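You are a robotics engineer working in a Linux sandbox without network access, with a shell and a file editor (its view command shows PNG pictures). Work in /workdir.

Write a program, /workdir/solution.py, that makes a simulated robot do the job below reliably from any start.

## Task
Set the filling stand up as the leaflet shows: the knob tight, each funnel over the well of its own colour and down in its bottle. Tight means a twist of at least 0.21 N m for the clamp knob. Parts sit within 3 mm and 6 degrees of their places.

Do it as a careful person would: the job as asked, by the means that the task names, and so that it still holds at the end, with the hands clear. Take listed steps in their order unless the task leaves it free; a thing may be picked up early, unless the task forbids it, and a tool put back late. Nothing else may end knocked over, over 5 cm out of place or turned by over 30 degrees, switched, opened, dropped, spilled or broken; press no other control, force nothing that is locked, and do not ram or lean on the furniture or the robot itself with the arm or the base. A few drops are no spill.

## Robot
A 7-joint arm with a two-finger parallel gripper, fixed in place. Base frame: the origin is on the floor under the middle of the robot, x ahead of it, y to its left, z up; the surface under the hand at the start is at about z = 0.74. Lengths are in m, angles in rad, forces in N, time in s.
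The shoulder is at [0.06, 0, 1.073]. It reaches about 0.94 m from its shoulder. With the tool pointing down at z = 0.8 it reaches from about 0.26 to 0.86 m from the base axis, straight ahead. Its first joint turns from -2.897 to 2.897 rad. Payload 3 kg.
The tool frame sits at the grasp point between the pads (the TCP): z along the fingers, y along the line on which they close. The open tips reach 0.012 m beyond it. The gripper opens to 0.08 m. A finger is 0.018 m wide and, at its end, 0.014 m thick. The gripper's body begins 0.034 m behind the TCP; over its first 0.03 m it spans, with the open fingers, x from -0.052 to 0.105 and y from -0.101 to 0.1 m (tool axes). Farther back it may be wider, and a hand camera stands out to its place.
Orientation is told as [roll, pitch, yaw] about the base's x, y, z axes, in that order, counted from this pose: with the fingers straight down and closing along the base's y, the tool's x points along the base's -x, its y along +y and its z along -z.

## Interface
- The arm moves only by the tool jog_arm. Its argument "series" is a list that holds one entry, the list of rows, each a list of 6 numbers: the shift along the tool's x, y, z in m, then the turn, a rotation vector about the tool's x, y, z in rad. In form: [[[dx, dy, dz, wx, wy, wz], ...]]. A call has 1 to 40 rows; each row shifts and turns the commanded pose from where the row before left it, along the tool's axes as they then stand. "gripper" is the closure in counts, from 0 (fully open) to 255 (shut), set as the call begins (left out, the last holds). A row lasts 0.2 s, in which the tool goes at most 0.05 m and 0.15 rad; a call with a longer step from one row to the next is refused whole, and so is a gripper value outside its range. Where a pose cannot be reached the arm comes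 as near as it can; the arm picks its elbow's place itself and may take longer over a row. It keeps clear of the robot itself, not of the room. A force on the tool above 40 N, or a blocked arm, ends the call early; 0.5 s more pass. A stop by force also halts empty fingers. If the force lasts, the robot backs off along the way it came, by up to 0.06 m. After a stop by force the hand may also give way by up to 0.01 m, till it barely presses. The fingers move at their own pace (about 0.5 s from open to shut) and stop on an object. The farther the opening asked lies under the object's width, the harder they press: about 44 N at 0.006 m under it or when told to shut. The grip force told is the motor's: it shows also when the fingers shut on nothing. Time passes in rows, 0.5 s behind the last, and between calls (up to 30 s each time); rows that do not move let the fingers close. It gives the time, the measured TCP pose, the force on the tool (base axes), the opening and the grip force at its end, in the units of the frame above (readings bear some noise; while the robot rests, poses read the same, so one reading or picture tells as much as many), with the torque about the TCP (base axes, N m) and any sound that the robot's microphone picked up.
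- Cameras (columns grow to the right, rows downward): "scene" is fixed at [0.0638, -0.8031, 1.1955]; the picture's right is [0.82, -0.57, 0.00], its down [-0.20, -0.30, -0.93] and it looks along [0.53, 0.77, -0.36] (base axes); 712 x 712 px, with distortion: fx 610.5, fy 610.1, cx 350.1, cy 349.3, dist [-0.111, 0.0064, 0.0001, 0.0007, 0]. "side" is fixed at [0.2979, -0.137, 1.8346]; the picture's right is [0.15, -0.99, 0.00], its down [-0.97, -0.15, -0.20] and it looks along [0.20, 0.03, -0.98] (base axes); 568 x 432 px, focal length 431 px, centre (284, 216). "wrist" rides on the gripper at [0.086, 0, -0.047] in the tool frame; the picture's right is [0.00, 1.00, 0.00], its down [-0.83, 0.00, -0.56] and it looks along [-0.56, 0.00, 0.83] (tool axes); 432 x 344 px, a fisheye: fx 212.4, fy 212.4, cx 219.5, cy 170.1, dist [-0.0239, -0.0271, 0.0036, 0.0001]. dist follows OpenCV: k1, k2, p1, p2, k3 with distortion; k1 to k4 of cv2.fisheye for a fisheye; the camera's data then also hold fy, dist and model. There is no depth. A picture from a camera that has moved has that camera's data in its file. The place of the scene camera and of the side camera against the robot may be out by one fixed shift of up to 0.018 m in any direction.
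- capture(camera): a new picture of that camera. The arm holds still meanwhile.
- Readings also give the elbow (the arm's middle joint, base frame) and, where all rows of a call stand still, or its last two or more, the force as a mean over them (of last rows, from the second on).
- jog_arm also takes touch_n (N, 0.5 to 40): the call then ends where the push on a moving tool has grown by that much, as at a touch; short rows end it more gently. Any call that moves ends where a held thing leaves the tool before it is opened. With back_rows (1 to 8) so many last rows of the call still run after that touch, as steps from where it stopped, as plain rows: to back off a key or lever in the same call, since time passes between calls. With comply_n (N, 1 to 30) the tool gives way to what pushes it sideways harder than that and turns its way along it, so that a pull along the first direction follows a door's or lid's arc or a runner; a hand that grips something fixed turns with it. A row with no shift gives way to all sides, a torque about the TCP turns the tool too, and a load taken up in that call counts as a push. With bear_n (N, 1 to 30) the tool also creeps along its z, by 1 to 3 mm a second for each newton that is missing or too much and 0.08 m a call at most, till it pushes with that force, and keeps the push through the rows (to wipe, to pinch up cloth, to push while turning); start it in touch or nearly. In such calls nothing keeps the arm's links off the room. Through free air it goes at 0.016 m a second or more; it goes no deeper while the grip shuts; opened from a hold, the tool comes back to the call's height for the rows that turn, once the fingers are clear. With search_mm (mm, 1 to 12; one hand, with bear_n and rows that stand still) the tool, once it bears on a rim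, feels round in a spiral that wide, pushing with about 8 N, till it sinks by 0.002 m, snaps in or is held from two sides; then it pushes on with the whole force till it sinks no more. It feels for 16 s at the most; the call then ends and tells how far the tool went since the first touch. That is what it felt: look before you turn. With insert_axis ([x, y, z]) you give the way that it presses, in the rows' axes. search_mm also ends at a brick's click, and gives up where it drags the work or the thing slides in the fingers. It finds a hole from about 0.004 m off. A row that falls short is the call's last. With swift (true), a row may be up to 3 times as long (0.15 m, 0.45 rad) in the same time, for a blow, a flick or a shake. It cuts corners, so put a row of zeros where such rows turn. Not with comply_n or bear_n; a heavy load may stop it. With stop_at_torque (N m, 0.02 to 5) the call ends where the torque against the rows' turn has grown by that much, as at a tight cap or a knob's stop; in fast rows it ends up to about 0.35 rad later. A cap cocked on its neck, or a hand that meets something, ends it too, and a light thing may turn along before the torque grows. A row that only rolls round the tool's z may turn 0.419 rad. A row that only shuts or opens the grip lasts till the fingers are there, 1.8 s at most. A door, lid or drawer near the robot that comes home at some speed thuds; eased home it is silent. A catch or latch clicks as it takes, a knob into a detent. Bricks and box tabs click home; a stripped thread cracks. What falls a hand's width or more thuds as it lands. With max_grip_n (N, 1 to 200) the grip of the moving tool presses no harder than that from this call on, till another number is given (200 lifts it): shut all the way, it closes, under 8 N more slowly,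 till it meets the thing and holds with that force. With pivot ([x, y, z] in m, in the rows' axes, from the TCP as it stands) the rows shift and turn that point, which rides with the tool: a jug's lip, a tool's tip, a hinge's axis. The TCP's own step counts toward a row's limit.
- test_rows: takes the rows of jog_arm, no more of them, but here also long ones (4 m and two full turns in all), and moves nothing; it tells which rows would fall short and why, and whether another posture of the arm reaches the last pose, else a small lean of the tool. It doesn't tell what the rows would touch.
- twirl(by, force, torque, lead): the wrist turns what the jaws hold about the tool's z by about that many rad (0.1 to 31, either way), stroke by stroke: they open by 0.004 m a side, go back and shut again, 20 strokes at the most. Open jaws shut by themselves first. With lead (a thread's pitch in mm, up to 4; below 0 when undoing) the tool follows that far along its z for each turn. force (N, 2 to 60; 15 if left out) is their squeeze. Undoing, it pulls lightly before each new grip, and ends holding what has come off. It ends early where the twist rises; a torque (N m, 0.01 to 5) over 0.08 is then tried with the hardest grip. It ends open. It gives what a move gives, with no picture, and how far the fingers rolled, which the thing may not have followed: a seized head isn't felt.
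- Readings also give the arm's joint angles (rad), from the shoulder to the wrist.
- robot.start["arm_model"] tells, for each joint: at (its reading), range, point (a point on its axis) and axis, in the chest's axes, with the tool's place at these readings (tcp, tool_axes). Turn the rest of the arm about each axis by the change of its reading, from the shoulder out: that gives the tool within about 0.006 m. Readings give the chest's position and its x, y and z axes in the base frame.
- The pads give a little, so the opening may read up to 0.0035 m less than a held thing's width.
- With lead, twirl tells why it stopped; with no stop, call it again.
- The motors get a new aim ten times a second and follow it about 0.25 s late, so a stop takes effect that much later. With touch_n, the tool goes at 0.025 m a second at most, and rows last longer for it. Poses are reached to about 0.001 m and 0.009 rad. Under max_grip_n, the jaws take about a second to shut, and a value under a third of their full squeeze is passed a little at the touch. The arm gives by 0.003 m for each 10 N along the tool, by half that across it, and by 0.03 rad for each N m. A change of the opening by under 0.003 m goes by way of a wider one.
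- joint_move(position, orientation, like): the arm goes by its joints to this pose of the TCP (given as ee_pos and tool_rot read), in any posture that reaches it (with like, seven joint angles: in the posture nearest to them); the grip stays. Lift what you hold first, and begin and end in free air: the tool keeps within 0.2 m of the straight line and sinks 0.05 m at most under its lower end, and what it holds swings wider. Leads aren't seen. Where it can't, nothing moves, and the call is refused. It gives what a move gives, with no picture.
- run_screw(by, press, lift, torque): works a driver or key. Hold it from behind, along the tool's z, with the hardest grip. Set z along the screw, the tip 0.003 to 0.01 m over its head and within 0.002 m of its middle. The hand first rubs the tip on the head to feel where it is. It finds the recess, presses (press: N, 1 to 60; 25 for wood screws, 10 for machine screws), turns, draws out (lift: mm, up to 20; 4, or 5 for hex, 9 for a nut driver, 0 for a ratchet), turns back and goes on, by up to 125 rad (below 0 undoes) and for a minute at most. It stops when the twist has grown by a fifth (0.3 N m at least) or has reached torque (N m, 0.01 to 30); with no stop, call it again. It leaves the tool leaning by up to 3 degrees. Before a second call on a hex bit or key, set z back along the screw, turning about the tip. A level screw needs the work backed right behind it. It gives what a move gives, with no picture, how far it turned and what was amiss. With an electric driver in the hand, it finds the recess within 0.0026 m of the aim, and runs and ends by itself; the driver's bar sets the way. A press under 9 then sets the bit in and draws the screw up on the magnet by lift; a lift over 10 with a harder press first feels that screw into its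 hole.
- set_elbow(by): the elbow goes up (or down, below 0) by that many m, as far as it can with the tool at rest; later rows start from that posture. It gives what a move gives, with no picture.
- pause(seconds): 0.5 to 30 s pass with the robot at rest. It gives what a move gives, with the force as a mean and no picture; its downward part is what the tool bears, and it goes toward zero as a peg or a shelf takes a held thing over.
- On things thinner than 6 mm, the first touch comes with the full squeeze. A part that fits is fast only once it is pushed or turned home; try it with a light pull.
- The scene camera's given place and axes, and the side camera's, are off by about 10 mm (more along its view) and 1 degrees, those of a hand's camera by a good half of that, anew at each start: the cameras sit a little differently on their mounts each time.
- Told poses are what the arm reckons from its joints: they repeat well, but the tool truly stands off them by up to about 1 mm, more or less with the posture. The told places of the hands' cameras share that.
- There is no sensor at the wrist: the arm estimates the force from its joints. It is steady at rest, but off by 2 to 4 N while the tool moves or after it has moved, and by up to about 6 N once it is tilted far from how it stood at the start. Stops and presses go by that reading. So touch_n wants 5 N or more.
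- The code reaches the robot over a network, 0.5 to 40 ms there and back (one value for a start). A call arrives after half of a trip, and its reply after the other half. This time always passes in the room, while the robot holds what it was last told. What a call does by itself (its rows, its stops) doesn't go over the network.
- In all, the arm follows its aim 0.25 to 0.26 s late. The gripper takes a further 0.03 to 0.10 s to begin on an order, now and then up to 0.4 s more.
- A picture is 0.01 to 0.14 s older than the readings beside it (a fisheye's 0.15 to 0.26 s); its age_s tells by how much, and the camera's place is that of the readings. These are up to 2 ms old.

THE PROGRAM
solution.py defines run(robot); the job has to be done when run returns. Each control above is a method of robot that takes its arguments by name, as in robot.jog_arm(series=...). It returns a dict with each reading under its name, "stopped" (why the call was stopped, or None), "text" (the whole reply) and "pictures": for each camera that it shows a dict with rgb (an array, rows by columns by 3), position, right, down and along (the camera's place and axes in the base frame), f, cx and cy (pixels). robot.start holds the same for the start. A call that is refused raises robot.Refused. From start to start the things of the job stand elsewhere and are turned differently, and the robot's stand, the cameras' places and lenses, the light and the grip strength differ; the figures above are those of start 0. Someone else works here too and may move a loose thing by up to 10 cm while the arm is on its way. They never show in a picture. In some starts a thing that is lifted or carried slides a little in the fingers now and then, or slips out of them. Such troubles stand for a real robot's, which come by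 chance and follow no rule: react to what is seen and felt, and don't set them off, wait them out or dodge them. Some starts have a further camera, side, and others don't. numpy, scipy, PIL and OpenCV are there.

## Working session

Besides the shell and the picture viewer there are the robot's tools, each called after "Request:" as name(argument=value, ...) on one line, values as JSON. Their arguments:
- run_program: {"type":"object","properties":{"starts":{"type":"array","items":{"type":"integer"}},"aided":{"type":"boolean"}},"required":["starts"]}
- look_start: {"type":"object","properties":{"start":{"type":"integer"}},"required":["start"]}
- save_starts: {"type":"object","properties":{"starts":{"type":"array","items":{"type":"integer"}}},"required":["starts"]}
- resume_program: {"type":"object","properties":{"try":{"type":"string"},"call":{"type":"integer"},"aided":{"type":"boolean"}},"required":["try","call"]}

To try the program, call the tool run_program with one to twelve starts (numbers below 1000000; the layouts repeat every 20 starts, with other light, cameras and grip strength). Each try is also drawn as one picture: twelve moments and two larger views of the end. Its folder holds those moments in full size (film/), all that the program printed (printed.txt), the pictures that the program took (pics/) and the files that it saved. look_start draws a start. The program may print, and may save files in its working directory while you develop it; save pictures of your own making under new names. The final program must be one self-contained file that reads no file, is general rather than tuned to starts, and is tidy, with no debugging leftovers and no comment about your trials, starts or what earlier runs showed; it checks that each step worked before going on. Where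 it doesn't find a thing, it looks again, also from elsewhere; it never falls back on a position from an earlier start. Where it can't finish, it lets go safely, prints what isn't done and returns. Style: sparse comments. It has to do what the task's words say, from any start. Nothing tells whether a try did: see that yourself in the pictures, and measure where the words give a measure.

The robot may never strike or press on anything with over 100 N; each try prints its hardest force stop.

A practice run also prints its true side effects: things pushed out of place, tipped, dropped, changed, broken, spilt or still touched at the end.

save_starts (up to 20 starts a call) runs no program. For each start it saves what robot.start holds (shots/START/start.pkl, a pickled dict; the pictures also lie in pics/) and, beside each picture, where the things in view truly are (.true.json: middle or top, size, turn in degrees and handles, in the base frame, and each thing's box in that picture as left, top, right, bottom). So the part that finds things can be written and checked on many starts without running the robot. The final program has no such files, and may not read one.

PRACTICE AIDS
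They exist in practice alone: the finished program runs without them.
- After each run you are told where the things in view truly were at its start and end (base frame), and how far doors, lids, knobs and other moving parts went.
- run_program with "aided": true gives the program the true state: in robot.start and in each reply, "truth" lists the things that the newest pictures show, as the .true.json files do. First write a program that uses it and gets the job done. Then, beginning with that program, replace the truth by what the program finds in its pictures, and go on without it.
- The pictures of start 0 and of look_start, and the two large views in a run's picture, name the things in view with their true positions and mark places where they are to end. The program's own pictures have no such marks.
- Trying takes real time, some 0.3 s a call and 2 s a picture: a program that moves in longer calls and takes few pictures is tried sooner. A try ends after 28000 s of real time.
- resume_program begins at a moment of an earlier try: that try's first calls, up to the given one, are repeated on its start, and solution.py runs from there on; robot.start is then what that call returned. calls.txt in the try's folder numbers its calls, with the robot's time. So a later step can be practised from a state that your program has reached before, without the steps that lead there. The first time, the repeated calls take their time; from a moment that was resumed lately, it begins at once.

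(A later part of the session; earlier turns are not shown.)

```bash
cd /workdir && cat src/m_job.py
```

```text
# For each part: its foot's height over the stand's once it is set in, and how far above that it can first catch.
SEATS = {"bottle": (PLATE, 0.018), "bridge": (0.187, 0.024), "knob": (0.2047, 0.0065),
         "funnel": (0.143, 0.0545), "cup": (0.2052, 0.021)}
KNOB_HOME, PITCH, TIGHT = 0.197, 1.0, 0.28
GLASS_GRIP, GRIP, HARD_GRIP = 19, 30, 34
CENTRED = 0.0022


class Job(Lookout):
    def __init__(self, robot):
        super().__init__(robot)
        self.stance, self.shied, self.unsettled = None, None, False

    def withdraw(self):
        """Leaves the place of the last pick or release the way that the hand came."""
        if self.stance is not None and self.stance.entered:
            risen, self.stance.entered = self.arm.pose[2, 3] - self.stance.tool[2, 3], False
            stops = [shifted(self.stance.tool, s) for s in self.stance.way if s[2] > risen]
            if stops and not self.arm.slide(*stops, step=0.005, touch_n=20):
                raise Mishap("the hand caught on something on its way out")

    def approach(self, part, stance, views):
        """Brings the open fingers round the part, correcting by sight on the way."""
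        arm, others, (lift, away) = self.arm, self.others(part, 0.12), stance.way
        self.travel(stance.q)
        arm.open(stance.opening)
        self.stance, stance.entered = stance, True
        ways = leeway(part, 0.001, 0.01 * (part.pose[2, 2] < 0.9999 or part.name == "bridge"))
        for shifts in ([lift + 0.25 * (away - lift)], [lift, 0 * lift]):
            views = views[-3:] + [self.look()]
            canvases = [v.fresh() for v in views]
            body = refine(part, canvases, ways, others, (1.5, 1.0, 0.8))
            newest = support(body, canvases[-1:], others)
            note("approach", body, newest, shown(body, canvases[-1:], others), gap(body.pose, part.pose))
            if newest < 0.4 * body.score and (self.shied is None or norm(self.shied - part.middle) > 0.005):
                self.shied = part.middle
                raise Mishap(f"the {part.name} seems to have moved")
            part.pose, stance.tool = body.pose, body.pose @ stance.grasp
            if not arm.slide(*(shifted(stance.tool, s) for s in shifts), step=0.005, touch_n=9):
                raise Mishap(f"the hand met something on its way to the {part.name}")

    def pick(self, part, stance, views):
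        arm = self.arm
        self.approach(part, stance, views)
        note("at grasp", (arm.pose[:3, 3] - stance.tool[:3, 3]) * 1000, gap(arm.pose, stance.tool))
        arm.shut(GLASS_GRIP if part.shape.clear else GRIP)
        note("width", arm.opening)
        if not -0.007 < arm.opening - stance.width < 0.003:
            raise Mishap(f"the fingers missed the {part.name}")
        grip = centred(part, inv(arm.pose) @ part.pose)
        if not arm.slide(shifted(stance.tool, stance.way[0]), step=0.004, touch_n=12):
            raise Mishap(f"the {part.name} didn't come up")
        self.held, self.grip, self.felt = part, grip, None
        self.withdraw()

    def secure(self):
        """Whether the pads would still have hold of the part after a further small slide."""
        pad = np.stack(np.meshgrid(np.linspace(-0.008, 0.008, 5), [0], np.linspace(-0.008, 0.011, 11)), -1)
        pad = apply(self.arm.pose, pad.reshape(-1, 3) + [0, self.arm.opening / 2, 0])
        return self.held.sdf(pad + 0.008 * UP).min() < 0.001

    def hover(self, goal):
        """Carries the part to above the goal, and sees how it then sits in the fingers."""
        stances = self.planner.placing(self.held, goal, inv(self.grip), self.stance.width)
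        if not stances and np.less(gap(inv(self.grip), self.stance.grasp), (0.005, 0.1)).all():
            stances = self.planner.placing(self.held, goal, self.stance.grasp, self.stance.width)
        if not stances:
            raise Mishap(f"the {self.held.name} can't be placed as it is held")
        self.stance = min(stances, key=lambda s: s.cost + 0.03 * norm(s.q - self.arm.q))
        self.travel(self.stance.q)
        self.stance.entered = True
        return self.look_held()

    def look_held(self, proof=0.05):
        view = self.look()
        self.fit_held(view, proof)
        return view

    def aim(self, pose):
        """Sets the stance's tool pose so that the part, as it is now held, gets to the pose."""
        now = self.stance.tool @ self.grip
        turn = turn_between(now[:3, 2], pose[:3, 2]) @ now[:3, :3]
        if self.held.name == "bridge":
            turn = max((pose[:3, :3] @ rot_z(a) for a in (0, np.pi)), key=lambda R: np.trace(R.T @ turn))
        self.stance.tool = frame(turn, pose[:3, 3]) @ inv(self.grip)
        return self.stance.tool

    def let_go(self):
        self.stance.tool = self.arm.pose
        self.held.pose, self.held = self.arm.pose @ self.grip, None
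        self.arm.open(self.stance.opening)
        self.withdraw()

    def put_down(self, goal):
        self.hover(goal)
        tool = self.aim(self.stance.pose)
        self.arm.slide(shifted(tool, self.stance.way[0]), touch_n=9)
        self.arm.slide(shifted(tool, -0.02 * UP), step=0.0015, touch_n=6)
        note("put down", self.held.at(self.arm.pose @ self.grip), self.arm.state["stopped"])
        self.let_go()

    def goal(self, part, seat):
        return Goal(self.stand.pose @ seat, SEATS[part.name][1] + 0.045, [self.stand, *self.fitted])

    def insert(self, part, seat):
        arm, entry = self.arm, SEATS[part.name][1]
        self.unsettled = True
        if self.fit_stand([self.hover(self.goal(part, seat))], 0.002) < 0.28:
            self.stance.entered = False
            raise Mishap("the stand seems to have moved")

        def short():
            return arm.pose[2, 3] - self.stance.tool[2, 3]

        for proof, width in ((0.05, 4), (-0.03, 5), (0.02, 8)):
            arm.slide(shifted(self.aim(self.stand.pose @ seat), (entry + 0.014) * UP), step=0.005, touch_n=9)
            self.fit_stand([self.look_held(proof)], 0.001)
            tool = self.aim(self.stand.pose @ seat)
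            arm.slide(shifted(tool, (entry + 0.01) * UP), step=0.002, touch_n=9)
            note("over", part.at(arm.pose @ self.grip), (arm.pose[:3, 3] - tool[:3, 3]) * 1000)
            touched = not arm.slide(shifted(tool, -0.012 * UP), step=0.002, touch_n=7)
            note("down", short(), arm.state["wrist_force"], arm.state["stopped"])
            slack = 0.011 if part.name == "bottle" else 0.003
            for _ in range(2):
                if touched and slack < short() < (0.015 if part.name == "funnel" else entry + 0.01):
                    arm.jog([arm.STILL] * 3, bear_n=8, search_mm=width, insert_axis=(-arm.pose[2, :3]).tolist())
                    note("search", short(), arm.state["stopped"])
            if touched and short() < slack:
                self.let_go()
                self.unsettled, self.felt, part.pose = False, part, self.stand.pose @ seat
                return
        raise Mishap(f"the {part.name} doesn't go in")

    def carry(self, part, seats, views):
        """Takes the part to one of the seats or, where that is out of the hand's range, to a better place."""
        goals = [self.goal(part, seat) for seat in seats]
        cost, stance, goal = self.planner.transfer(part, part.pose, goals)
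        if cost > 3:
            cost, stance, goal = min((cost - 1, stance, goal), self.planner.staging(part, goals), key=lambda p: p[0])
        if stance is None:
            raise Lost(f"the {part.name} can't be grasped")
        note("plan", cost, goal.rise, np.degrees(np.arccos(-stance.tool[2, 2].clip(-1, 1))), stance.grasp[:3, 3] * 1000)
        self.pick(part, stance, views)
        gripped = self.grip
        self.look_held()
        if goal not in goals:
            self.put_down(goal)
        elif gap(gripped, self.grip)[0] < 0.003 or self.secure():
            self.insert(part, seats[goals.index(goal)])
        else:
            raise Mishap(f"the {part.name} has slid to the edge of the pads")

    def recover(self):
        """Gets the hand clear, and empty."""
        part = self.held
        dropped = part is not None and self.arm.opening < 0.005
        if dropped:
            self.held, place = None, (self.arm.pose @ self.grip)[:2, 3]
            over = norm(place - self.stance.pose[:2, 3]) < 0.025
            part.pose = self.stance.pose if over else shifted(resting(part.shape, 0), np.r_[place, TABLE_LEVEL])
        if dropped or self.held is None and self.stance is not None and self.stance.entered:
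            self.arm.open(self.stance.opening)
        self.withdraw()
        if self.held is not None:
            for grasp in (inv(self.grip), self.stance.grasp):
                rest = self.planner.rest_for(part, grasp, self.stance.width)
                if rest is not None:
                    self.grip = centred(part, inv(grasp))
                    return self.put_down(rest)
            raise Lost(f"there is no place for the {part.name}")

    def sits(self, part, seat):
        off = inv(self.stand.pose @ seat) @ part.pose
        lowest = KNOB_HOME - seat[2, 3] if part.name == "knob" else 0
        slack = 0.008 if part.shape.clear else 0.003
        note("sits", part.name, off[:3, 3] * 1000, np.degrees(np.arccos(off[2, 2].clip(-1, 1)))) if norm(off[:3, 3]) < 0.04 else None
        plumb = off[2, 2] > np.cos(0.12 if part.name == "knob" else 0.07)
        return plumb and norm(off[:2, 3]) < 0.004 and lowest - slack - 0.001 < off[2, 3] < slack

    def centre(self, part, seat, views):
        """Eases a part that sits to one side of its seat over, without lifting it; true if it did so."""
        shift = ((self.stand.pose @ seat)[:3, 3] - part.pose[:3, 3]) * [1, 1, 0]
        if norm(shift) < CENTRED:
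            return False
        _, stance, _ = self.planner.transfer(part, part.pose, [self.goal(part, seat)], 2)
        note("centre", part, shift * 1000, stance and stance.cost, stance and stance.grasp[:3, 3] * 1000)
        if stance is None:
            return False
        self.approach(part, stance, views)
        self.arm.shut(GLASS_GRIP)
        self.arm.slide(shifted(stance.tool, shift), step=0.0005, touch_n=9)
        note("eased", (self.arm.pose[:3, 3] - stance.tool[:3, 3]) * 1000, self.arm.state["wrist_force"], self.arm.opening)
        self.arm.open(stance.opening)
        self.withdraw()
        return True

    def install(self, part, seats):
        """Gets the part into one of the seats, and sees that it is there."""
        nudges = 2 if part.name in ("funnel", "cup") else 0
        for _ in range(14):
            try:
                self.recover()
                views = self.locate(part)
                if self.unsettled:
                    self.unsettled = False
                    self.look_over()
                seat = next((s for s in seats if self.sits(part, s)), None)
                if seat is None:
                    self.carry(part, seats, views)
                    continue
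                nudges -= 1
                if nudges >= 0 and self.centre(part, seat, views):
                    continue
                if part.name == "knob":
                    self.tighten(part)
                if part.shape.clear:
                    part.pose = shifted(part.pose, UP * ((self.stand.pose @ seat)[2, 3] - part.pose[2, 3]))
                self.fitted.append(part)
                return
            except Mishap as why:
                print(f"Trying again: {why}")
        raise Lost(f"the {part.name} isn't in place")

    def wind(self):
        """Turns the knob on till the pads ride over its corners, and tells the twist that it bore."""
        arm, idle, twists, narrowest = self.arm, [], [], np.inf
        arm.open(0.05)
        for _ in range(6):
            arm.do("pause", seconds=0.5)
            idle.append(arm.state["torque"][2])
        arm.shut(HARD_GRIP)
        for count in range(30):
            narrowest = min(narrowest, arm.opening)
            arm.jog([[0, 0, 0, 0, 0, 0.06]])
            twists.append(arm.state["torque"][2] - np.mean(idle))
            note("wind", twists[-1], arm.opening, arm.q[6])
            if count >= 3 and (arm.opening >= narrowest + 0.001 or np.mean(twists[-3:]) >= 3 * TIGHT):
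                break
        arm.open(0.05)
        return np.convolve(twists, np.ones(3) / 3, "valid").max()

    def tighten(self, knob):
        arm = self.arm
        top = (self.stand.pose[:3, 3] + knob.pose[:3, 3]) / 2 * [1, 1, 0] + UP * (knob.pose[2, 3] + 0.015)
        tools = frame(rot_z(np.radians(np.arange(0, 360, 10))) @ TOOL_DOWN, top)
        q, ok = self.planner.postures(shifted(tools, 0.05 * UP))
        k = np.argmin(np.where(ok, np.abs(q[:, 6] + 1.4), np.inf))
        self.travel(q[k])
        arm.open(0.05)
        self.stance = Stance(0, knob.pose, tools[k], [0.02 * UP, 0.06 * UP], q[k], 0.031, 0.05)
        self.stance.entered = True
        if not arm.slide(tools[k], step=0.005, touch_n=9):
            raise Mishap("the hand met something on its way to the knob")
        arm.slide(tools[k])
        for _ in range(4):
            stopped = arm.do("twirl", by=31, force=15, torque=0.3, lead=PITCH)
            note("twirl", stopped, arm.state.get("fingers rolled"), arm.pose[2, 3], arm.q[6])
            if stopped:
                break
        home = self.stand.pose[2, 3] + KNOB_HOME
        arm.slide(shifted(tools[k], UP * (home + 0.014 - top[2])))
        twist = self.wind()
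        self.withdraw()
        knob.pose = shifted(knob.pose, UP * (home - knob.pose[2, 3]))
        self.locate(knob)
        if twist < TIGHT or knob.pose[2, 3] > home + 0.0025:
            raise Mishap("the knob isn't tight yet")
        print(f"The knob is down and bears a twist of {twist:.2f} N m.")

    def step(self, name):
        seats = [frame(None, (x, 0, SEATS[name][0])) for x in ((-WELL_X, WELL_X) if WANTED[name] == 2 else (0,))]
        parts = sorted(self.scene.named(name), key=lambda b: round(b.pose[2, 2], 1))
        while len(parts) < len(seats):
            # A part that hasn't been seen yet has no score and no place, and is searched for in its turn.
            colour = (-parts[0].tint if parts else 1) if name == "funnel" else 0
            parts.append(Body(name, KINDS[name].shape, frame(None, -UP), 0.0, colour))
            self.scene.bodies.append(parts[-1])
        waiting = [p for p in parts if p not in self.fitted]
        while waiting:
            part = waiting.pop(0)
            taken = [inv(self.stand.pose) @ p.pose for p in parts if p in self.fitted]
            free = [s for s in seats if all(gap(s, t)[0] > WELL_X for t in taken)]
            try:
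                self.install(part, [seats[int(part.tint > 0)]] if name == "funnel" else free)
            except Lost as why:
                if part is not parts[0] or not waiting:
                    raise
                print(f"Taking the other {name} first: {why}")
                waiting.append(part)

    def undone(self):
        return [name for name in SEATS if sum(p.name == name for p in self.fitted) < WANTED[name]]

    def give_up(self):
        """Puts down what the hand holds, at worst straight below, and takes the hand away."""
        arm = self.arm
            self.recover()
        with contextlib.suppress(Mishap):
            if self.held is not None:
                arm.slide(shifted(arm.pose, UP * (TABLE_LEVEL - arm.pose[2, 3])), step=0.005, touch_n=7)
                arm.open()
            arm.slide(shifted(arm.pose, 0.06 * UP), touch_n=9)

    def run(self):
        for _ in range(3):
            with contextlib.suppress(Mishap):
                self.survey()
                break
        if self.stand is None:
            raise Lost("the stand wasn't found")
        for _ in range(4):
            try:
                for name in self.undone():
                    self.step(name)
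                return
            except Setback as why:
                print(f"Going back: {why}")
        raise Lost("the bottles don't stay in their wells")


def run(robot):
    job = Job(robot)
    try:
        job.run()
        print("The stand is set up.")
    except Exception as why:
        print(f"Stopped: {why}. Not done:", ", ".join(job.undone()))
        job.give_up()
```

```bash
cd /workdir && cp -r src bak/src_v13 && cat src/l_look.py src/h_find.py
```

```text
WANTED = {"stand": 1, "tube board": 1, "bridge": 1, "ring board": 1, "funnel": 2, "cup": 2, "knob": 1, "bottle": 2}
# Survey views: bearing from the workplace, reach, height, pitch and yaw of the hand.
SWEEPS = ([(a, 0.48, 1.10, 0.25, 0) for a in (-0.76, -0.38, 0, 0.38, 0.76)] +
          [(a, 0.69, 1.07, 0.2, 0) for a in (0.7, 0.35, 0, -0.35, -0.7)] +
          [(a, 0.66, 1.08, 0, 1.7) for a in (-0.6, -0.05)] + [(a, 0.66, 1.08, 0, -1.7) for a in (0.6, 0.05)],
          [(a, 0.73, 1.07, 0.15, 1.1) for a in (-1, -0.55, -0.1, 0.35)] +
          [(a, 0.73, 1.07, 0.15, -1.1) for a in (1, 0.55, 0.1, -0.35)] +
          [(a, 0.5, 1.07, 0.1, -2.2) for a in (-0.8, -0.25, 0.25, 0.8)])


def merged(base, riders):
    """The body together with the opaque ones of the riders."""
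    pieces = list(base.shape.parts)
    for body in riders:
        for piece in map(copy.copy, () if body.shape.clear else body.shape.parts):
            piece.pose = inv(base.pose) @ body.pose @ piece.pose
            pieces.append(piece)
    return Body(base.name, Shape(*pieces), base.pose)


def on_table(body):
    return body.at(shifted(body.pose, UP * (TABLE_LEVEL - body.pose[2, 3])))


def slid(part, canvases, proof):
    """The held part's pose in the tool's frame, if each picture favours another than the supposed one by `proof`."""
    part, y = Body(part.name, HELD_BOTTLE if part.shape.clear else part.shape, part.pose), np.array([0, 1.0, 0])
    ways = np.vstack([freedom((0.001, 0.0002, 0.001)), 0.012 * np.r_[np.cross(y, part.middle), y]])
    kept = search(part, canvases, 0.4 * ways, tries=80, rounds=2)
    fits = [fit(part, canvases, wide * ways, tries=300, rounds=5) for wide in (1.5, 5)]
    if max(b.score for b in fits) < KINDS[part.name].sure + 0.1:
        swung = [part.at(frame(rot(a * y)) @ part.pose) for a in (-0.8, -0.6, -0.4, -0.2, 0.2, 0.4, 0.6, 0.8)]
        fits += [fit(b, canvases, 5 * ways, tries=300, rounds=5) for b in swung]
    body = max(fits, key=lambda b: b.score - (5 if part.shape.clear else 15) * min(norm(b.middle - part.middle), 0.016))
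    gain = min(support(body, [v]) - support(kept, [v]) for v in canvases)
    note("held", part.name, support(kept, canvases), body.score, gain, (body.middle - part.middle) * 1000, gap(body.pose, part.pose))
    proven = gain > proof + 0.03 * part.shape.clear and body.score > KINDS[part.name].sure
    return centred(part, body.pose) if proven else None


class Lookout:
    """Knows where things are, and moves the camera to keep that knowledge fresh."""

    def __init__(self, robot):
        self.arm, self.scene, self.planner, self.stand = Arm(robot), None, None, None
        self.held, self.grip, self.felt, self.fitted = None, None, None, []
        scene = View(robot.start["pictures"]["scene"])
        aim = scene.on_level(scene.c, TABLE_LEVEL + 0.11) - self.arm.kin.shoulder
        self.bearing = np.arctan2(aim[1], aim[0])

    def load(self):
        hand = hand_balls(self.arm.opening)
        return hand if self.held is None else np.vstack([hand, part_balls(self.held.shape, self.grip)])

    def travel(self, q):
        route = self.planner.route(self.arm.q, q, self.load(), [self.held])
        if route is None:
            raise Mishap("no free way")
        for posture in route:
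            self.arm.swing(posture)

    def look(self):
        view = self.arm.look()
        if self.held is not None:
            self.held.pose = self.arm.pose @ self.grip
            view.hand = merged(view.hand, [self.held])
        return view

    def others(self, body, distance=np.inf):
        return [b for b in self.scene.near(body, distance) if b is not self.held]

    def sweep(self, stations):
        views, planner = [], self.planner or Planner(self.arm.kin, None)
        for bearing, reach, height, pitch, yaw in stations:
            turn = rot_z(self.bearing + bearing)
            tool = frame(turn @ rot_y(pitch) @ rot_z(yaw) @ TOOL_DOWN,
                         self.arm.kin.shoulder * [1, 1, 0] + turn @ [reach, 0, height])
            q, ok = planner.postures(tool[None])
            if ok[0] and (self.planner is None or self.planner.gap(q, self.load())[0] > 0.02):
                (self.arm.swing if self.planner is None else self.travel)(q[0])
                views.append(self.look())
        return views

    def survey(self):
        self.arm.slide(shifted(self.arm.pose, UP * max(0.01, 1.1 - self.arm.pose[2, 3])), gripper=0)
        views = []
        for stations in SWEEPS:
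            views += self.sweep(stations)
            if self.scene is None:
                self.furnish(views)
            if self.stand is None and self.scene is not None and self.gather(views, ["stand"]):
                self.stand = self.scene.named("stand")[0]
                self.tune([(on_table(self.stand), views)])
            if self.stand is not None and self.gather(views, WANTED):
                break
        if self.stand is None:
            raise Mishap("the stand wasn't found")
        note("survey", *self.scene.bodies[2:])
        before, close = on_table(self.stand), self.locate_stand()
        self.tune([(before, views), (on_table(self.stand), close)])

    def furnish(self, views):
        """Calibrates the camera, and sets the scene up with the leaflet and the table."""
        self.arm.mount, cloud = calibrate(views)
        for v in views:
            v.remount(self.arm.mount)
        leaflet = find_leaflet(cloud)
        if leaflet is not None:
            leaflet = fit(leaflet, views, freedom((0.015, 0.002, 0), (0, 0, 0.005), leaflet.pose[:3, :3]))
            table = find_table(Finder(views, [leaflet]).canvases, leaflet)
            self.scene = Scene(table, self.arm.kin.shoulder)
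            self.scene.bodies += [leaflet, Body("prop", PROP, leaflet.pose)]
            self.planner = Planner(self.arm.kin, self.scene)

    def tune(self, sightings):
        self.arm.mount = trim(self.arm.mount, sightings)
        self.stand.pose = sightings[-1][0].pose
        note("mount", self.arm.mount[:3, 3] * 1000, self.stand)

    def gather(self, views, names):
        """Adds the things of these kinds that the scene still lacks; true if then none is missing."""
        finder = Finder(views, self.others(self.scene.table), self.scene.table)
        for name in names:
            lacking = WANTED[name] - len(self.scene.named(name))
            if lacking:
                self.scene.bodies += finder.find(name, spread_over(self.scene.table, 0.094, 0.1), lacking)
        return all(len(self.scene.named(name)) == WANTED[name] for name in names)

    def inspect(self, body, distance, count):
        camera = self.arm.told_camera @ self.arm.mount
        views = []
        for q in self.planner.outlooks(body, distance, count, camera, self.arm.q, self.load()):
            self.travel(q)
            views.append(self.look())
        return views

    def move(self, body, pose):
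        for rider in self.fitted if body is self.stand else ():
            rider.pose = pose @ np.linalg.solve(body.pose, rider.pose)
        body.pose = pose

    def find_again(self, body, views, distance):
        """Finds a thing that is no longer at its place, within that distance of it."""
        centres = spread_over(self.scene.table, 0.094, 0.08)
        centres = centres[norm(centres[:, :2] - body.middle[:2]) < distance]
        known = [b for b in self.others(body) if body is not self.stand or b not in self.fitted]
        finder = Finder(views, known, self.scene.table)
        found = [b for b in finder.find(body.name, centres, 1 + bool(body.tint)) if b.tint * body.tint >= 0]
        note("find again", body.name, distance, *found)
        if found:
            self.move(body, found[0].pose)
        return bool(found)

    def hunt(self, body):
        """Yields each time that the thing may be where the scene has it, searching ever wider in between."""
        if body.score:
            yield
            below = body.at(frame(None, np.r_[body.middle[:2], TABLE_LEVEL] - body.shape.middle * [1, 1, 0]))
            if self.find_again(body, self.inspect(below, 0.33, 4), 0.22):
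                yield
        views = []
        for stations in SWEEPS:
            views += self.sweep(stations)
            if self.find_again(body, views, np.inf):
                yield

    def recheck(self, target, views):
        """Follows up the things around the target that these views should show, but don't."""
        for body in self.others(target, 0.2):
            if body.name not in KINDS or body in self.fitted:
                continue
            if body is self.stand and self.fit_stand(views, 0.002) > KINDS["stand"].least:
                continue
            near, others = facing(views, body.middle, 3), self.others(body, 0.15)
            if near and shown(body, near, others) > 0.6:
                score = refine(body, near, leeway(body, 0.002, 0.02), others, (2.5, 1.5, 1.0)).score
                note("recheck", body.name, score) if score < KINDS[body.name].least else None
                if score < 0.55 * KINDS[body.name].least:
                    self.find_again(body, views, 0.18)

    def confirm(self, part, views):
        """Fits the part in close views; false if it isn't there."""
        best = Finder(views, table=self.scene.table).pin(part, self.others(part, 0.12), part is self.felt)
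        note("confirm", best, gap(best.pose, part.pose))
        felt = part is self.felt and norm(best.middle - part.middle) < 0.008
        if best.score < KINDS[part.name].sure * (0.4 if felt else 1) or best.tint * part.tint < 0:
            return False
        part.pose, part.score = best.pose, best.score
        return True

    def locate(self, part):
        """Pins the part down in close views, and gives those."""
        for _ in self.hunt(part):
            views = self.inspect(part, 0.19 + 0.3 * part.shape.reach, 3)
            if views:
                self.recheck(part, views)
                if self.confirm(part, views):
                    return views
        raise Lost(f"the {part.name} wasn't found")

    def fit_stand(self, views, shift):
        """Fits the stand in the views and gives its score there, or NaN if it is all but hidden."""
        others = [b for b in self.others(self.stand, 0.1) if b not in self.fitted]
        body = merged(self.stand, self.fitted)
        if shown(body, views, others) < 0.2:
            return np.nan
        body = fit(body, views, freedom((shift, shift, 0.0003), (0, 0, 6 * shift)), others, tries=160, rounds=3)
        note("stand", body, gap(body.pose, self.stand.pose))
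        if body.score > KINDS["stand"].least:
            self.move(self.stand, body.pose)
        return body.score

    def locate_stand(self):
        for _ in self.hunt(self.stand):
            views = self.inspect(self.stand, 0.28, 3)
            if self.fit_stand(views, 0.003) > KINDS["stand"].least:
                return views
        raise Lost("the stand wasn't found")

    def look_over(self):
        """Sees that the stand is still at its place, and that no bottle has been knocked out of its well."""
        views = [v.fresh() for v in self.locate_stand()]
        for bottle in [b for b in self.fitted if b.shape.clear]:
            others = self.others(bottle, 0.12)
            score = refine(bottle, views, leeway(bottle, 0.001, 0), others, (1.5, 1.0, 0.8)).score
            note("over", bottle, score, shown(bottle, views, others))
            if score < 0.11 and shown(bottle, views, others) > 0.25:
                self.fitted.remove(bottle)
                self.felt = bottle
                raise Setback("a bottle no longer shows in its well")

    def in_hand(self, view):
        """The picture in the tool's frame, without the edges of the things behind the held part."""
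        canvas = view.fresh(self.arm.hand())
        for body in self.others(self.held, 0.25):
            canvas.wipe(body, [self.held])
        canvas.pose = self.arm.told_camera @ self.arm.mount
        canvas.eye, canvas.hand = canvas.pose[:3, 3], canvas.hand.at(np.eye(4))
        return canvas

    def fit_held(self, view, proof):
        """Follows a part that has slid or swung between the pads, if a second picture bears that out."""
        arm, canvases = self.arm, [self.in_hand(view)]
        if slid(self.held.at(self.grip), canvases, proof) is None:
            return
        tool = arm.pose
        arm.slide(shifted(tool, 0.025 * UP), touch_n=9)
        canvases.append(self.in_hand(self.look()))
        arm.slide(tool, touch_n=9)
        grip = slid(self.held.at(self.grip), canvases, proof)
        if grip is not None:
            # Glass doesn't show how far it has slid along its axis; that is left to touch.
            along = (inv(grip) - inv(self.grip))[2, 3] * self.held.shape.clear
            self.grip = grip @ frame(None, along * UP)
        self.held.pose = arm.pose @ self.grip


def resting(shape, tilt, yaw=0.0):
    """A turned part's pose on level ground at the origin, with its axis tilted by so much."""
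    R = rot_z(yaw) @ rot_y(tilt)
    return frame(R, -(R @ shape.middle) * [1, 1, 0] - UP * (shape.skin(0.002) @ R[2]).min())


class Kind:
    """How a thing is looked for: a larger one by a round key at some heights, a turned part at some tilts."""

    def __init__(self, name, shape, least, key=None, heights=(0,), tilts=None):
        self.name, self.shape, self.least, self.key, self.rests = name, shape, least, key, tilts or heights
        self.sure = 0.2 if shape.clear else 0.4


SIDE = np.pi / 2
KINDS = {k.name: k for k in (
    Kind("stand", STAND, 0.42, key=(tube(26.2, 30.2, 12, 30, 0), WELL_X, 0)),
    Kind("tube board", TUBE_BOARD, 0.36, key=(tube(20.2, 24.3, 8, 64, 0), 0.055, 0.0795)),
    Kind("ring board", RING_BOARD, 0.36, key=(tube(27.6, 31, 8, 22, 0), 0.0543, 0.049)),
    Kind("bridge", BRIDGE, 0.42, key=(Lathe([(20, 0, 1), (20, 10, 1)]), WELL_X, 0), heights=(0.02, 0, 0.04)),
    Kind("funnel", FUNNEL, 0.35, tilts=(0, 1.27, np.pi)),
    Kind("cup", CUP, 0.42, tilts=(0, np.pi, 1.3)),
    Kind("knob", KNOB, 0.4, tilts=(0, np.pi, SIDE, 0.6)),
    Kind("bottle", BOTTLE, 0.28, tilts=(0, SIDE)))}
# Parts that look much the same upside down, and the height at which their foot then is.
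OVERTURNED = {"knob": 0.024, "cup": 0.036}
FINE, COARSE = Tile(0.048, 32), Tile(0.048, 22)


def find_leaflet(cloud):
    """The leaning sheet, as the plane that holds most of the raised points."""
    P = cloud[np.abs(cloud[:, 2] - TABLE_LEVEL - 0.16) < 0.12] - UP * TABLE_LEVEL
    best = (40, None)
    for yaw in np.radians(np.arange(0, 360, 0.5)) if len(P) else ():
        Q = P @ rot_z(yaw)
        foot = Q[:, 1] - Q[:, 2] * np.tan(LEAN)
        y = (np.argmax(np.histogram(foot, 400, (0, 2))[0]) + 0.5) * 0.005
        on = np.abs(foot - y) < 0.005
        if on.sum() > best[0]:
            place = np.percentile(Q[on, 0], [1, 99]).mean(), foot[on].mean(), TABLE_LEVEL
            best = (on.sum(), frame(rot_z(yaw)) @ frame(None, place))
    return None if best[1] is None else Body("leaflet", LEAFLET, best[1])


def find_table(views, leaflet):
    """The table top as a slab; its four edges are sought around the leaflet, which stands at the back."""
    spans = ((1, np.arange(-0.95, -0.4, 0.003), (-0.4, 0.4)), (1, np.arange(0.1, 0.4, 0.003), (-0.5, 0.5)),
             (0, np.arange(-1.2, -0.3, 0.003), (-0.45, 0.1)), (0, np.arange(0.3, 1.2, 0.003), (-0.45, 0.1)))

    def edge(pose, k, offsets, span):
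        P = np.zeros((len(offsets), 40, 3))
        P[..., k], P[..., 1 - k] = offsets[:, None], np.linspace(*span, 40)
        P, total, count = apply(pose, P), 0.0, 20.0
        for v in views:
            uv, n = v.across(P, pose[:3, 1 - k])
            f = sample(v.canvas(False), uv) * (norm(P - v.eye) < 0.8)[..., None]
            total, count = total + (f[..., :2] * probe(n)).sum((1, 2)), count + f[..., 2].sum(1)
        score = total / count
        return score.max(), offsets[np.argmax(score)] if score.max() > 0.12 else offsets[np.argmin(np.abs(offsets))]

    turns = leaflet.pose[:3, :3] @ rot_z(np.radians(np.arange(-9, 9.1, 0.75)))
    pose = max(frame(turns, (*leaflet.pose[:2, 3], TABLE_LEVEL)), key=lambda T: edge(T, *spans[0])[0])
    front, back, left, right = (edge(pose, *s)[1] for s in spans)
    return Body("table", Shape(Block((right - left, back - front, 0.04), (0, 0, -0.02), step=0.008)),
                pose @ frame(None, ((left + right) / 2, (front + back) / 2, 0)))


def spread_over(table, step, inset):
    x, y = (np.linspace(-h, h, int(np.ceil(2 * h / step)) + 1) for h in table.shape.hi[:2] - inset)
    return apply(table.pose, np.stack(np.meshgrid(x, y, [0.0]), -1).reshape(-1, 3))


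def swing(kind, spot, views, level):
    """The larger thing, turned about the place where its key was seen till its outline fits best."""
    _, x, y = kind.key
    P, D = kind.shape.edges(100 * UP)
    flat = np.flatnonzero(np.abs(D[:, 2]) < 0.5)
    P, D = (a[flat[::len(flat) // 200 + 1]] for a in (P, D))
    turns = frame(rot_z(np.radians(np.arange(0, 360, 2))), (*spot[:2], level))
    poses = np.concatenate([turns @ frame(None, (s * x, -y, 0)) for s in (-1, 1)])
    score = sum(v.response(apply(poses, P), D @ np.swapaxes(poses[:, :3, :3], 1, 2), sigma=1.0).mean(1) for v in views)
    return Body(kind.name, kind.shape, poses[np.argmax(score)], score.max() / len(views))


def tint(views, P, others=()):
    """Above 0 where the points look green, below 0 where they look orange."""
    colours = np.concatenate([sample(v.rgb, v.project(P[v.sees(P, others)])) for v in views]).astype(float)
    return np.mean((colours[:, 1] - colours[:, 0]) / (colours[:, :2].sum(1) + 20)) if len(colours) else 0.0


def wells_tint(stand, views):
    return [tint(views, apply(stand.pose, circle(0.0282, 0.029, 0.006, x)[0])) for x in (-WELL_X, WELL_X)]


def funnel_tint(funnel, views, others=()):
    bowl = np.concatenate([circle(0.028, z, 0.01)[0] for z in (0.058, 0.068, 0.078)])
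    return tint(views, apply(funnel.pose, bowl), others)


def leeway(body, shift, turn):
    """The ways in which a thing at rest may be off its supposed pose."""
    if KINDS[body.name].key:
        return freedom((shift, shift, 0.001), (0, 0, turn))
    return np.vstack([freedom((shift, shift, 0.004)), freedom((0, 0, 0), (turn, turn, 0), body.pose[:3, :3])])


def lengthwise(body, views, others):
    """The likeliest places of a lying bottle along its own axis, for either way round."""
    shifts = np.outer(np.arange(-0.12, 0.12, 0.0015), body.pose[:3, 2])
    for turned in (body, body.at(body.pose @ frame(rot([np.pi, 0, 0]), 2 * body.shape.middle))):
        outlines = [(v, *v.outline(turned, others)) for v in views]
        score = sum(v.response(P + shifts[:, None], D, True, 1.0).sum(1) / norm(body.middle - v.eye)
                    for v, P, D in outlines)
        yield body.at(shifted(turned.pose, shifts[np.argmax(score)]))


class Finder:
    def __init__(self, views, known=(), table=None):
        self.canvases, self.known = [v.fresh() for v in views], []
        for v in self.canvases if table else ():
            v.wipe(table)
        for body in known:
            self.explain(body)

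    def explain(self, body):
        self.known.append(body)
        solid = Body("", Shape(*body.shape.parts[1:]), body.pose) if "board" in body.name else body
        for v in self.canvases:
            v.wipe(body)
            v.cover(solid)

    def views(self, point, most=5):
        return facing(self.canvases, point, most)

    def clashes(self, body):
        skin = apply(body.pose, body.shape.skin(0.012))
        if skin[:, 2].min() < TABLE_LEVEL - 0.006:
            return True
        return any(b.sdf(skin).min() < -0.006 or body.sdf(b.middle[None])[0] < 0
                   for b in self.known if body.shape.clear or not b.shape.clear)

    def vivid(self, centres):
        """The places near which something strongly green or orange is still unexplained."""
        votes = np.zeros(len(centres))
        for v in self.canvases:
            red = v.log[..., 0] - v.log[..., 1]
            y, x = np.nonzero(cv2.erode(((red < -0.12) | (red > 0.38)) * v.free, np.ones((2, 2))))
            P = v.on_level(np.c_[x, y][::len(x) // 2000 + 1], TABLE_LEVEL + 0.04)
            votes += (np.abs(P[:, None, :2] - centres[:, :2]).max(2) < 0.08).sum(0) > 5
        return centres[votes >= min(2, len(self.canvases))]

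    def spotted(self, P, bright):
        """For each row of points, the share of the views that show a spot near one of them."""
        total, count = 0.0, 8.0
        for v in self.canvases:
            far, uv = norm(P - v.eye), v.project(P)
            weight = (sample(blur(v.free.astype(np.float32), 3), uv) * (far < 0.6) / far ** 2).mean(1)
            miss = np.where(sample(v.lit, uv) > 0, sample(v.spots(bright), uv) * far / v.f[0], 1).min(1)
            total, count = total + weight * np.exp(-(miss / (0.025 if bright else 0.005)) ** 4), count + weight
        return total / count

    def peaks(self, centres, height, bright):
        """The few places near the centres over which the views agree on a spot."""
        P = (centres[:, None] + Tile(0.048, 12 if bright else 20).shifts).reshape(-1, 3)
        score, found = self.spotted(P[:, None] + UP * height, bright), []
        for k in np.argsort(-score)[:600]:
            if score[k] > 0.12 and len(found) < 4 and all(norm(P[k] - p) > 0.06 for p in found):
                found.append(P[k])
        return np.reshape(found, (-1, 3))

    def key_guesses(self, kind, height, centres):
        key = Body("", Shape(kind.key[0]), frame(None, UP * height))
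        spots = [(s.middle, self.views(s.middle, 4)) for s in candidates([key], self.canvases, centres, FINE, 8)]
        swung = [swing(kind, p, views, TABLE_LEVEL + height) for p, views in spots if views]
        return sorted(swung, key=lambda b: -b.score)[:3]

    def guesses(self, kind, tilt, centres):
        if kind.name == "knob" and not tilt:
            return [Body("knob", KNOB, frame(None, p + 0.004 * UP)) for p in self.peaks(centres, 0.022, False)]
        if kind.name == "bottle":
            centres = self.peaks(centres, 0.045 if tilt else 0.118, True)
            centres = (centres[:, None] + Tile(0.09, 2 if tilt else 1).shifts).reshape(-1, 3)
        body = Body(kind.name, kind.shape, shifted(resting(kind.shape, tilt), UP * 0.003))
        if tilt in (0, np.pi):
            return candidates([body], self.canvases, centres, FINE, 5)
        yaws = np.radians(np.arange(0, 180, 5) if kind.name == "bottle" else np.arange(0, 360, 15))
        return candidates([body.at(frame(rot_z(a)) @ body.pose) for a in yaws], self.canvases, centres, COARSE, 5, 4)

    def settle(self, guess, views):
        """The best fit near the guess."""
        upright = abs(guess.pose[2, 2]) > 0.9
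        turn = 0.02 if KINDS[guess.name].key else 0.15 if guess.name in ("cup", "knob") or not upright else 0.01
        body = fit(guess, views, leeway(guess, 0.003, turn), self.known, tries=200, rounds=4)
        if body.name == "bottle" and not upright and body.score > 0.1:
            others = [fit(b, views, leeway(b, 0.002, 0.03), self.known, tries=120, rounds=3)
                      for b in lengthwise(body, views, self.known)]
            body = max(others + [body], key=lambda b: b.score)
        if body.name == "bridge":
            ways = freedom((0.004, 0.004, 0.007), (0.2, 0.08, 0.04), body.pose[:3, :3])
            askew = fit(body, views, ways, self.known, tries=300)
            body = askew if askew.score > body.score + 0.04 else body
        if body.name == "stand":
            orange, green = wells_tint(body, views)
            body = body.at(body.pose @ frame(rot_z(np.pi * (orange > green))), body.score * (abs(orange - green) > 0.1))
        if body.name == "funnel":
            body.tint = funnel_tint(body, views, self.known)
            body.score *= not -0.15 < body.tint < 0.04
        in_sight = shown(body, views, self.known) / (shown(body, views) + 0.01)
        body.score *= 0 if self.clashes(body) else min(1, 2 * in_sight)
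        return body

    def judge(self, guess):
        """Fits the guess; a bottle's highlight and a knob's hole count towards its score."""
        views = self.views(guess.middle)
        body = self.settle(guess, views) if views else guess.at(guess.pose, 0.0)
        upright = abs(body.pose[2, 2]) > 0.9
        if body.score > 0.05 and body.name == "bottle":
            line = apply(body.pose, np.outer([0.118] if upright else np.arange(0.01, 0.13, 0.015), UP))
            body.score += 0.3 * self.spotted(line[None] + UP * 0.02 * (not upright), True)[0]
        if body.score > 0.05 and body.name == "knob" and upright:
            body.score += 0.3 * self.spotted(body.middle[None, None] + 0.009 * UP, False)[0]
        return body

    def pin(self, part, others, felt):
        """The part's exact pose in close views, at its supposed place or next to it."""
        views, place = self.canvases, part.middle * [1, 1, 0]
        self.known += others
        for v in views:
            for body in others:
                v.wipe(body, [part])
        guesses = [part] + [b for b in candidates([part.at(shifted(part.pose, -place))], views, [place], FINE, 1)
                            if norm(b.middle - part.middle) > 0.004]
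        if part.name in OVERTURNED and not felt:
            guesses += [g.at(g.pose @ frame(rot([np.pi, 0, 0]), OVERTURNED[part.name] * UP)) for g in guesses]
        best = max((self.settle(g, views) for g in guesses), key=lambda b: b.score + 0.03 * b.pose[2, 2])
        if norm(best.middle - part.middle) > 0.004:
            best = max(best, self.settle(best, views), key=lambda b: b.score)
        if part.name != "bridge" and best.pose[2, 2] > 0.98 and best.score > 0.1:
            plumb = best.at(nudge(best.pose, best.middle, np.r_[0, 0, 0, rotvec(turn_between(best.pose[:3, 2], UP))]))
            plumb = refine(plumb, views, leeway(plumb, 0.002, 0), self.known, (1.2, 1.0, 0.8))
            if best.pose[2, 2] > 0.9985 or plumb.score > support(best, views, self.known) - 0.015:
                best = plumb.at(plumb.pose, best.score)
        return best

    def find(self, name, centres, count=1):
        kind, pool, found = KINDS[name], [], []
        centres = np.c_[centres[:, :2], np.full(len(centres), TABLE_LEVEL)]
        if name == "funnel":
            centres = self.vivid(centres)
        for rest in kind.rests:
            pool += [self.judge(g) for g in (self.key_guesses if kind.key else self.guesses)(kind, rest, centres)]
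            pool.sort(key=lambda b: -b.score)
            note("pool", *pool[:4]) if len(centres) < 60 else None
            sure = kind.least if rest == kind.rests[-1] else kind.least + 0.1
            for body in pool:
                if body.score > sure and len(found) < count and not self.clashes(body) and \
                        all(norm(body.middle - f.middle) > 0.04 for f in found):
                    found.append(body)
                    self.explain(body)
            if len(found) == count:
                break
        return found
```

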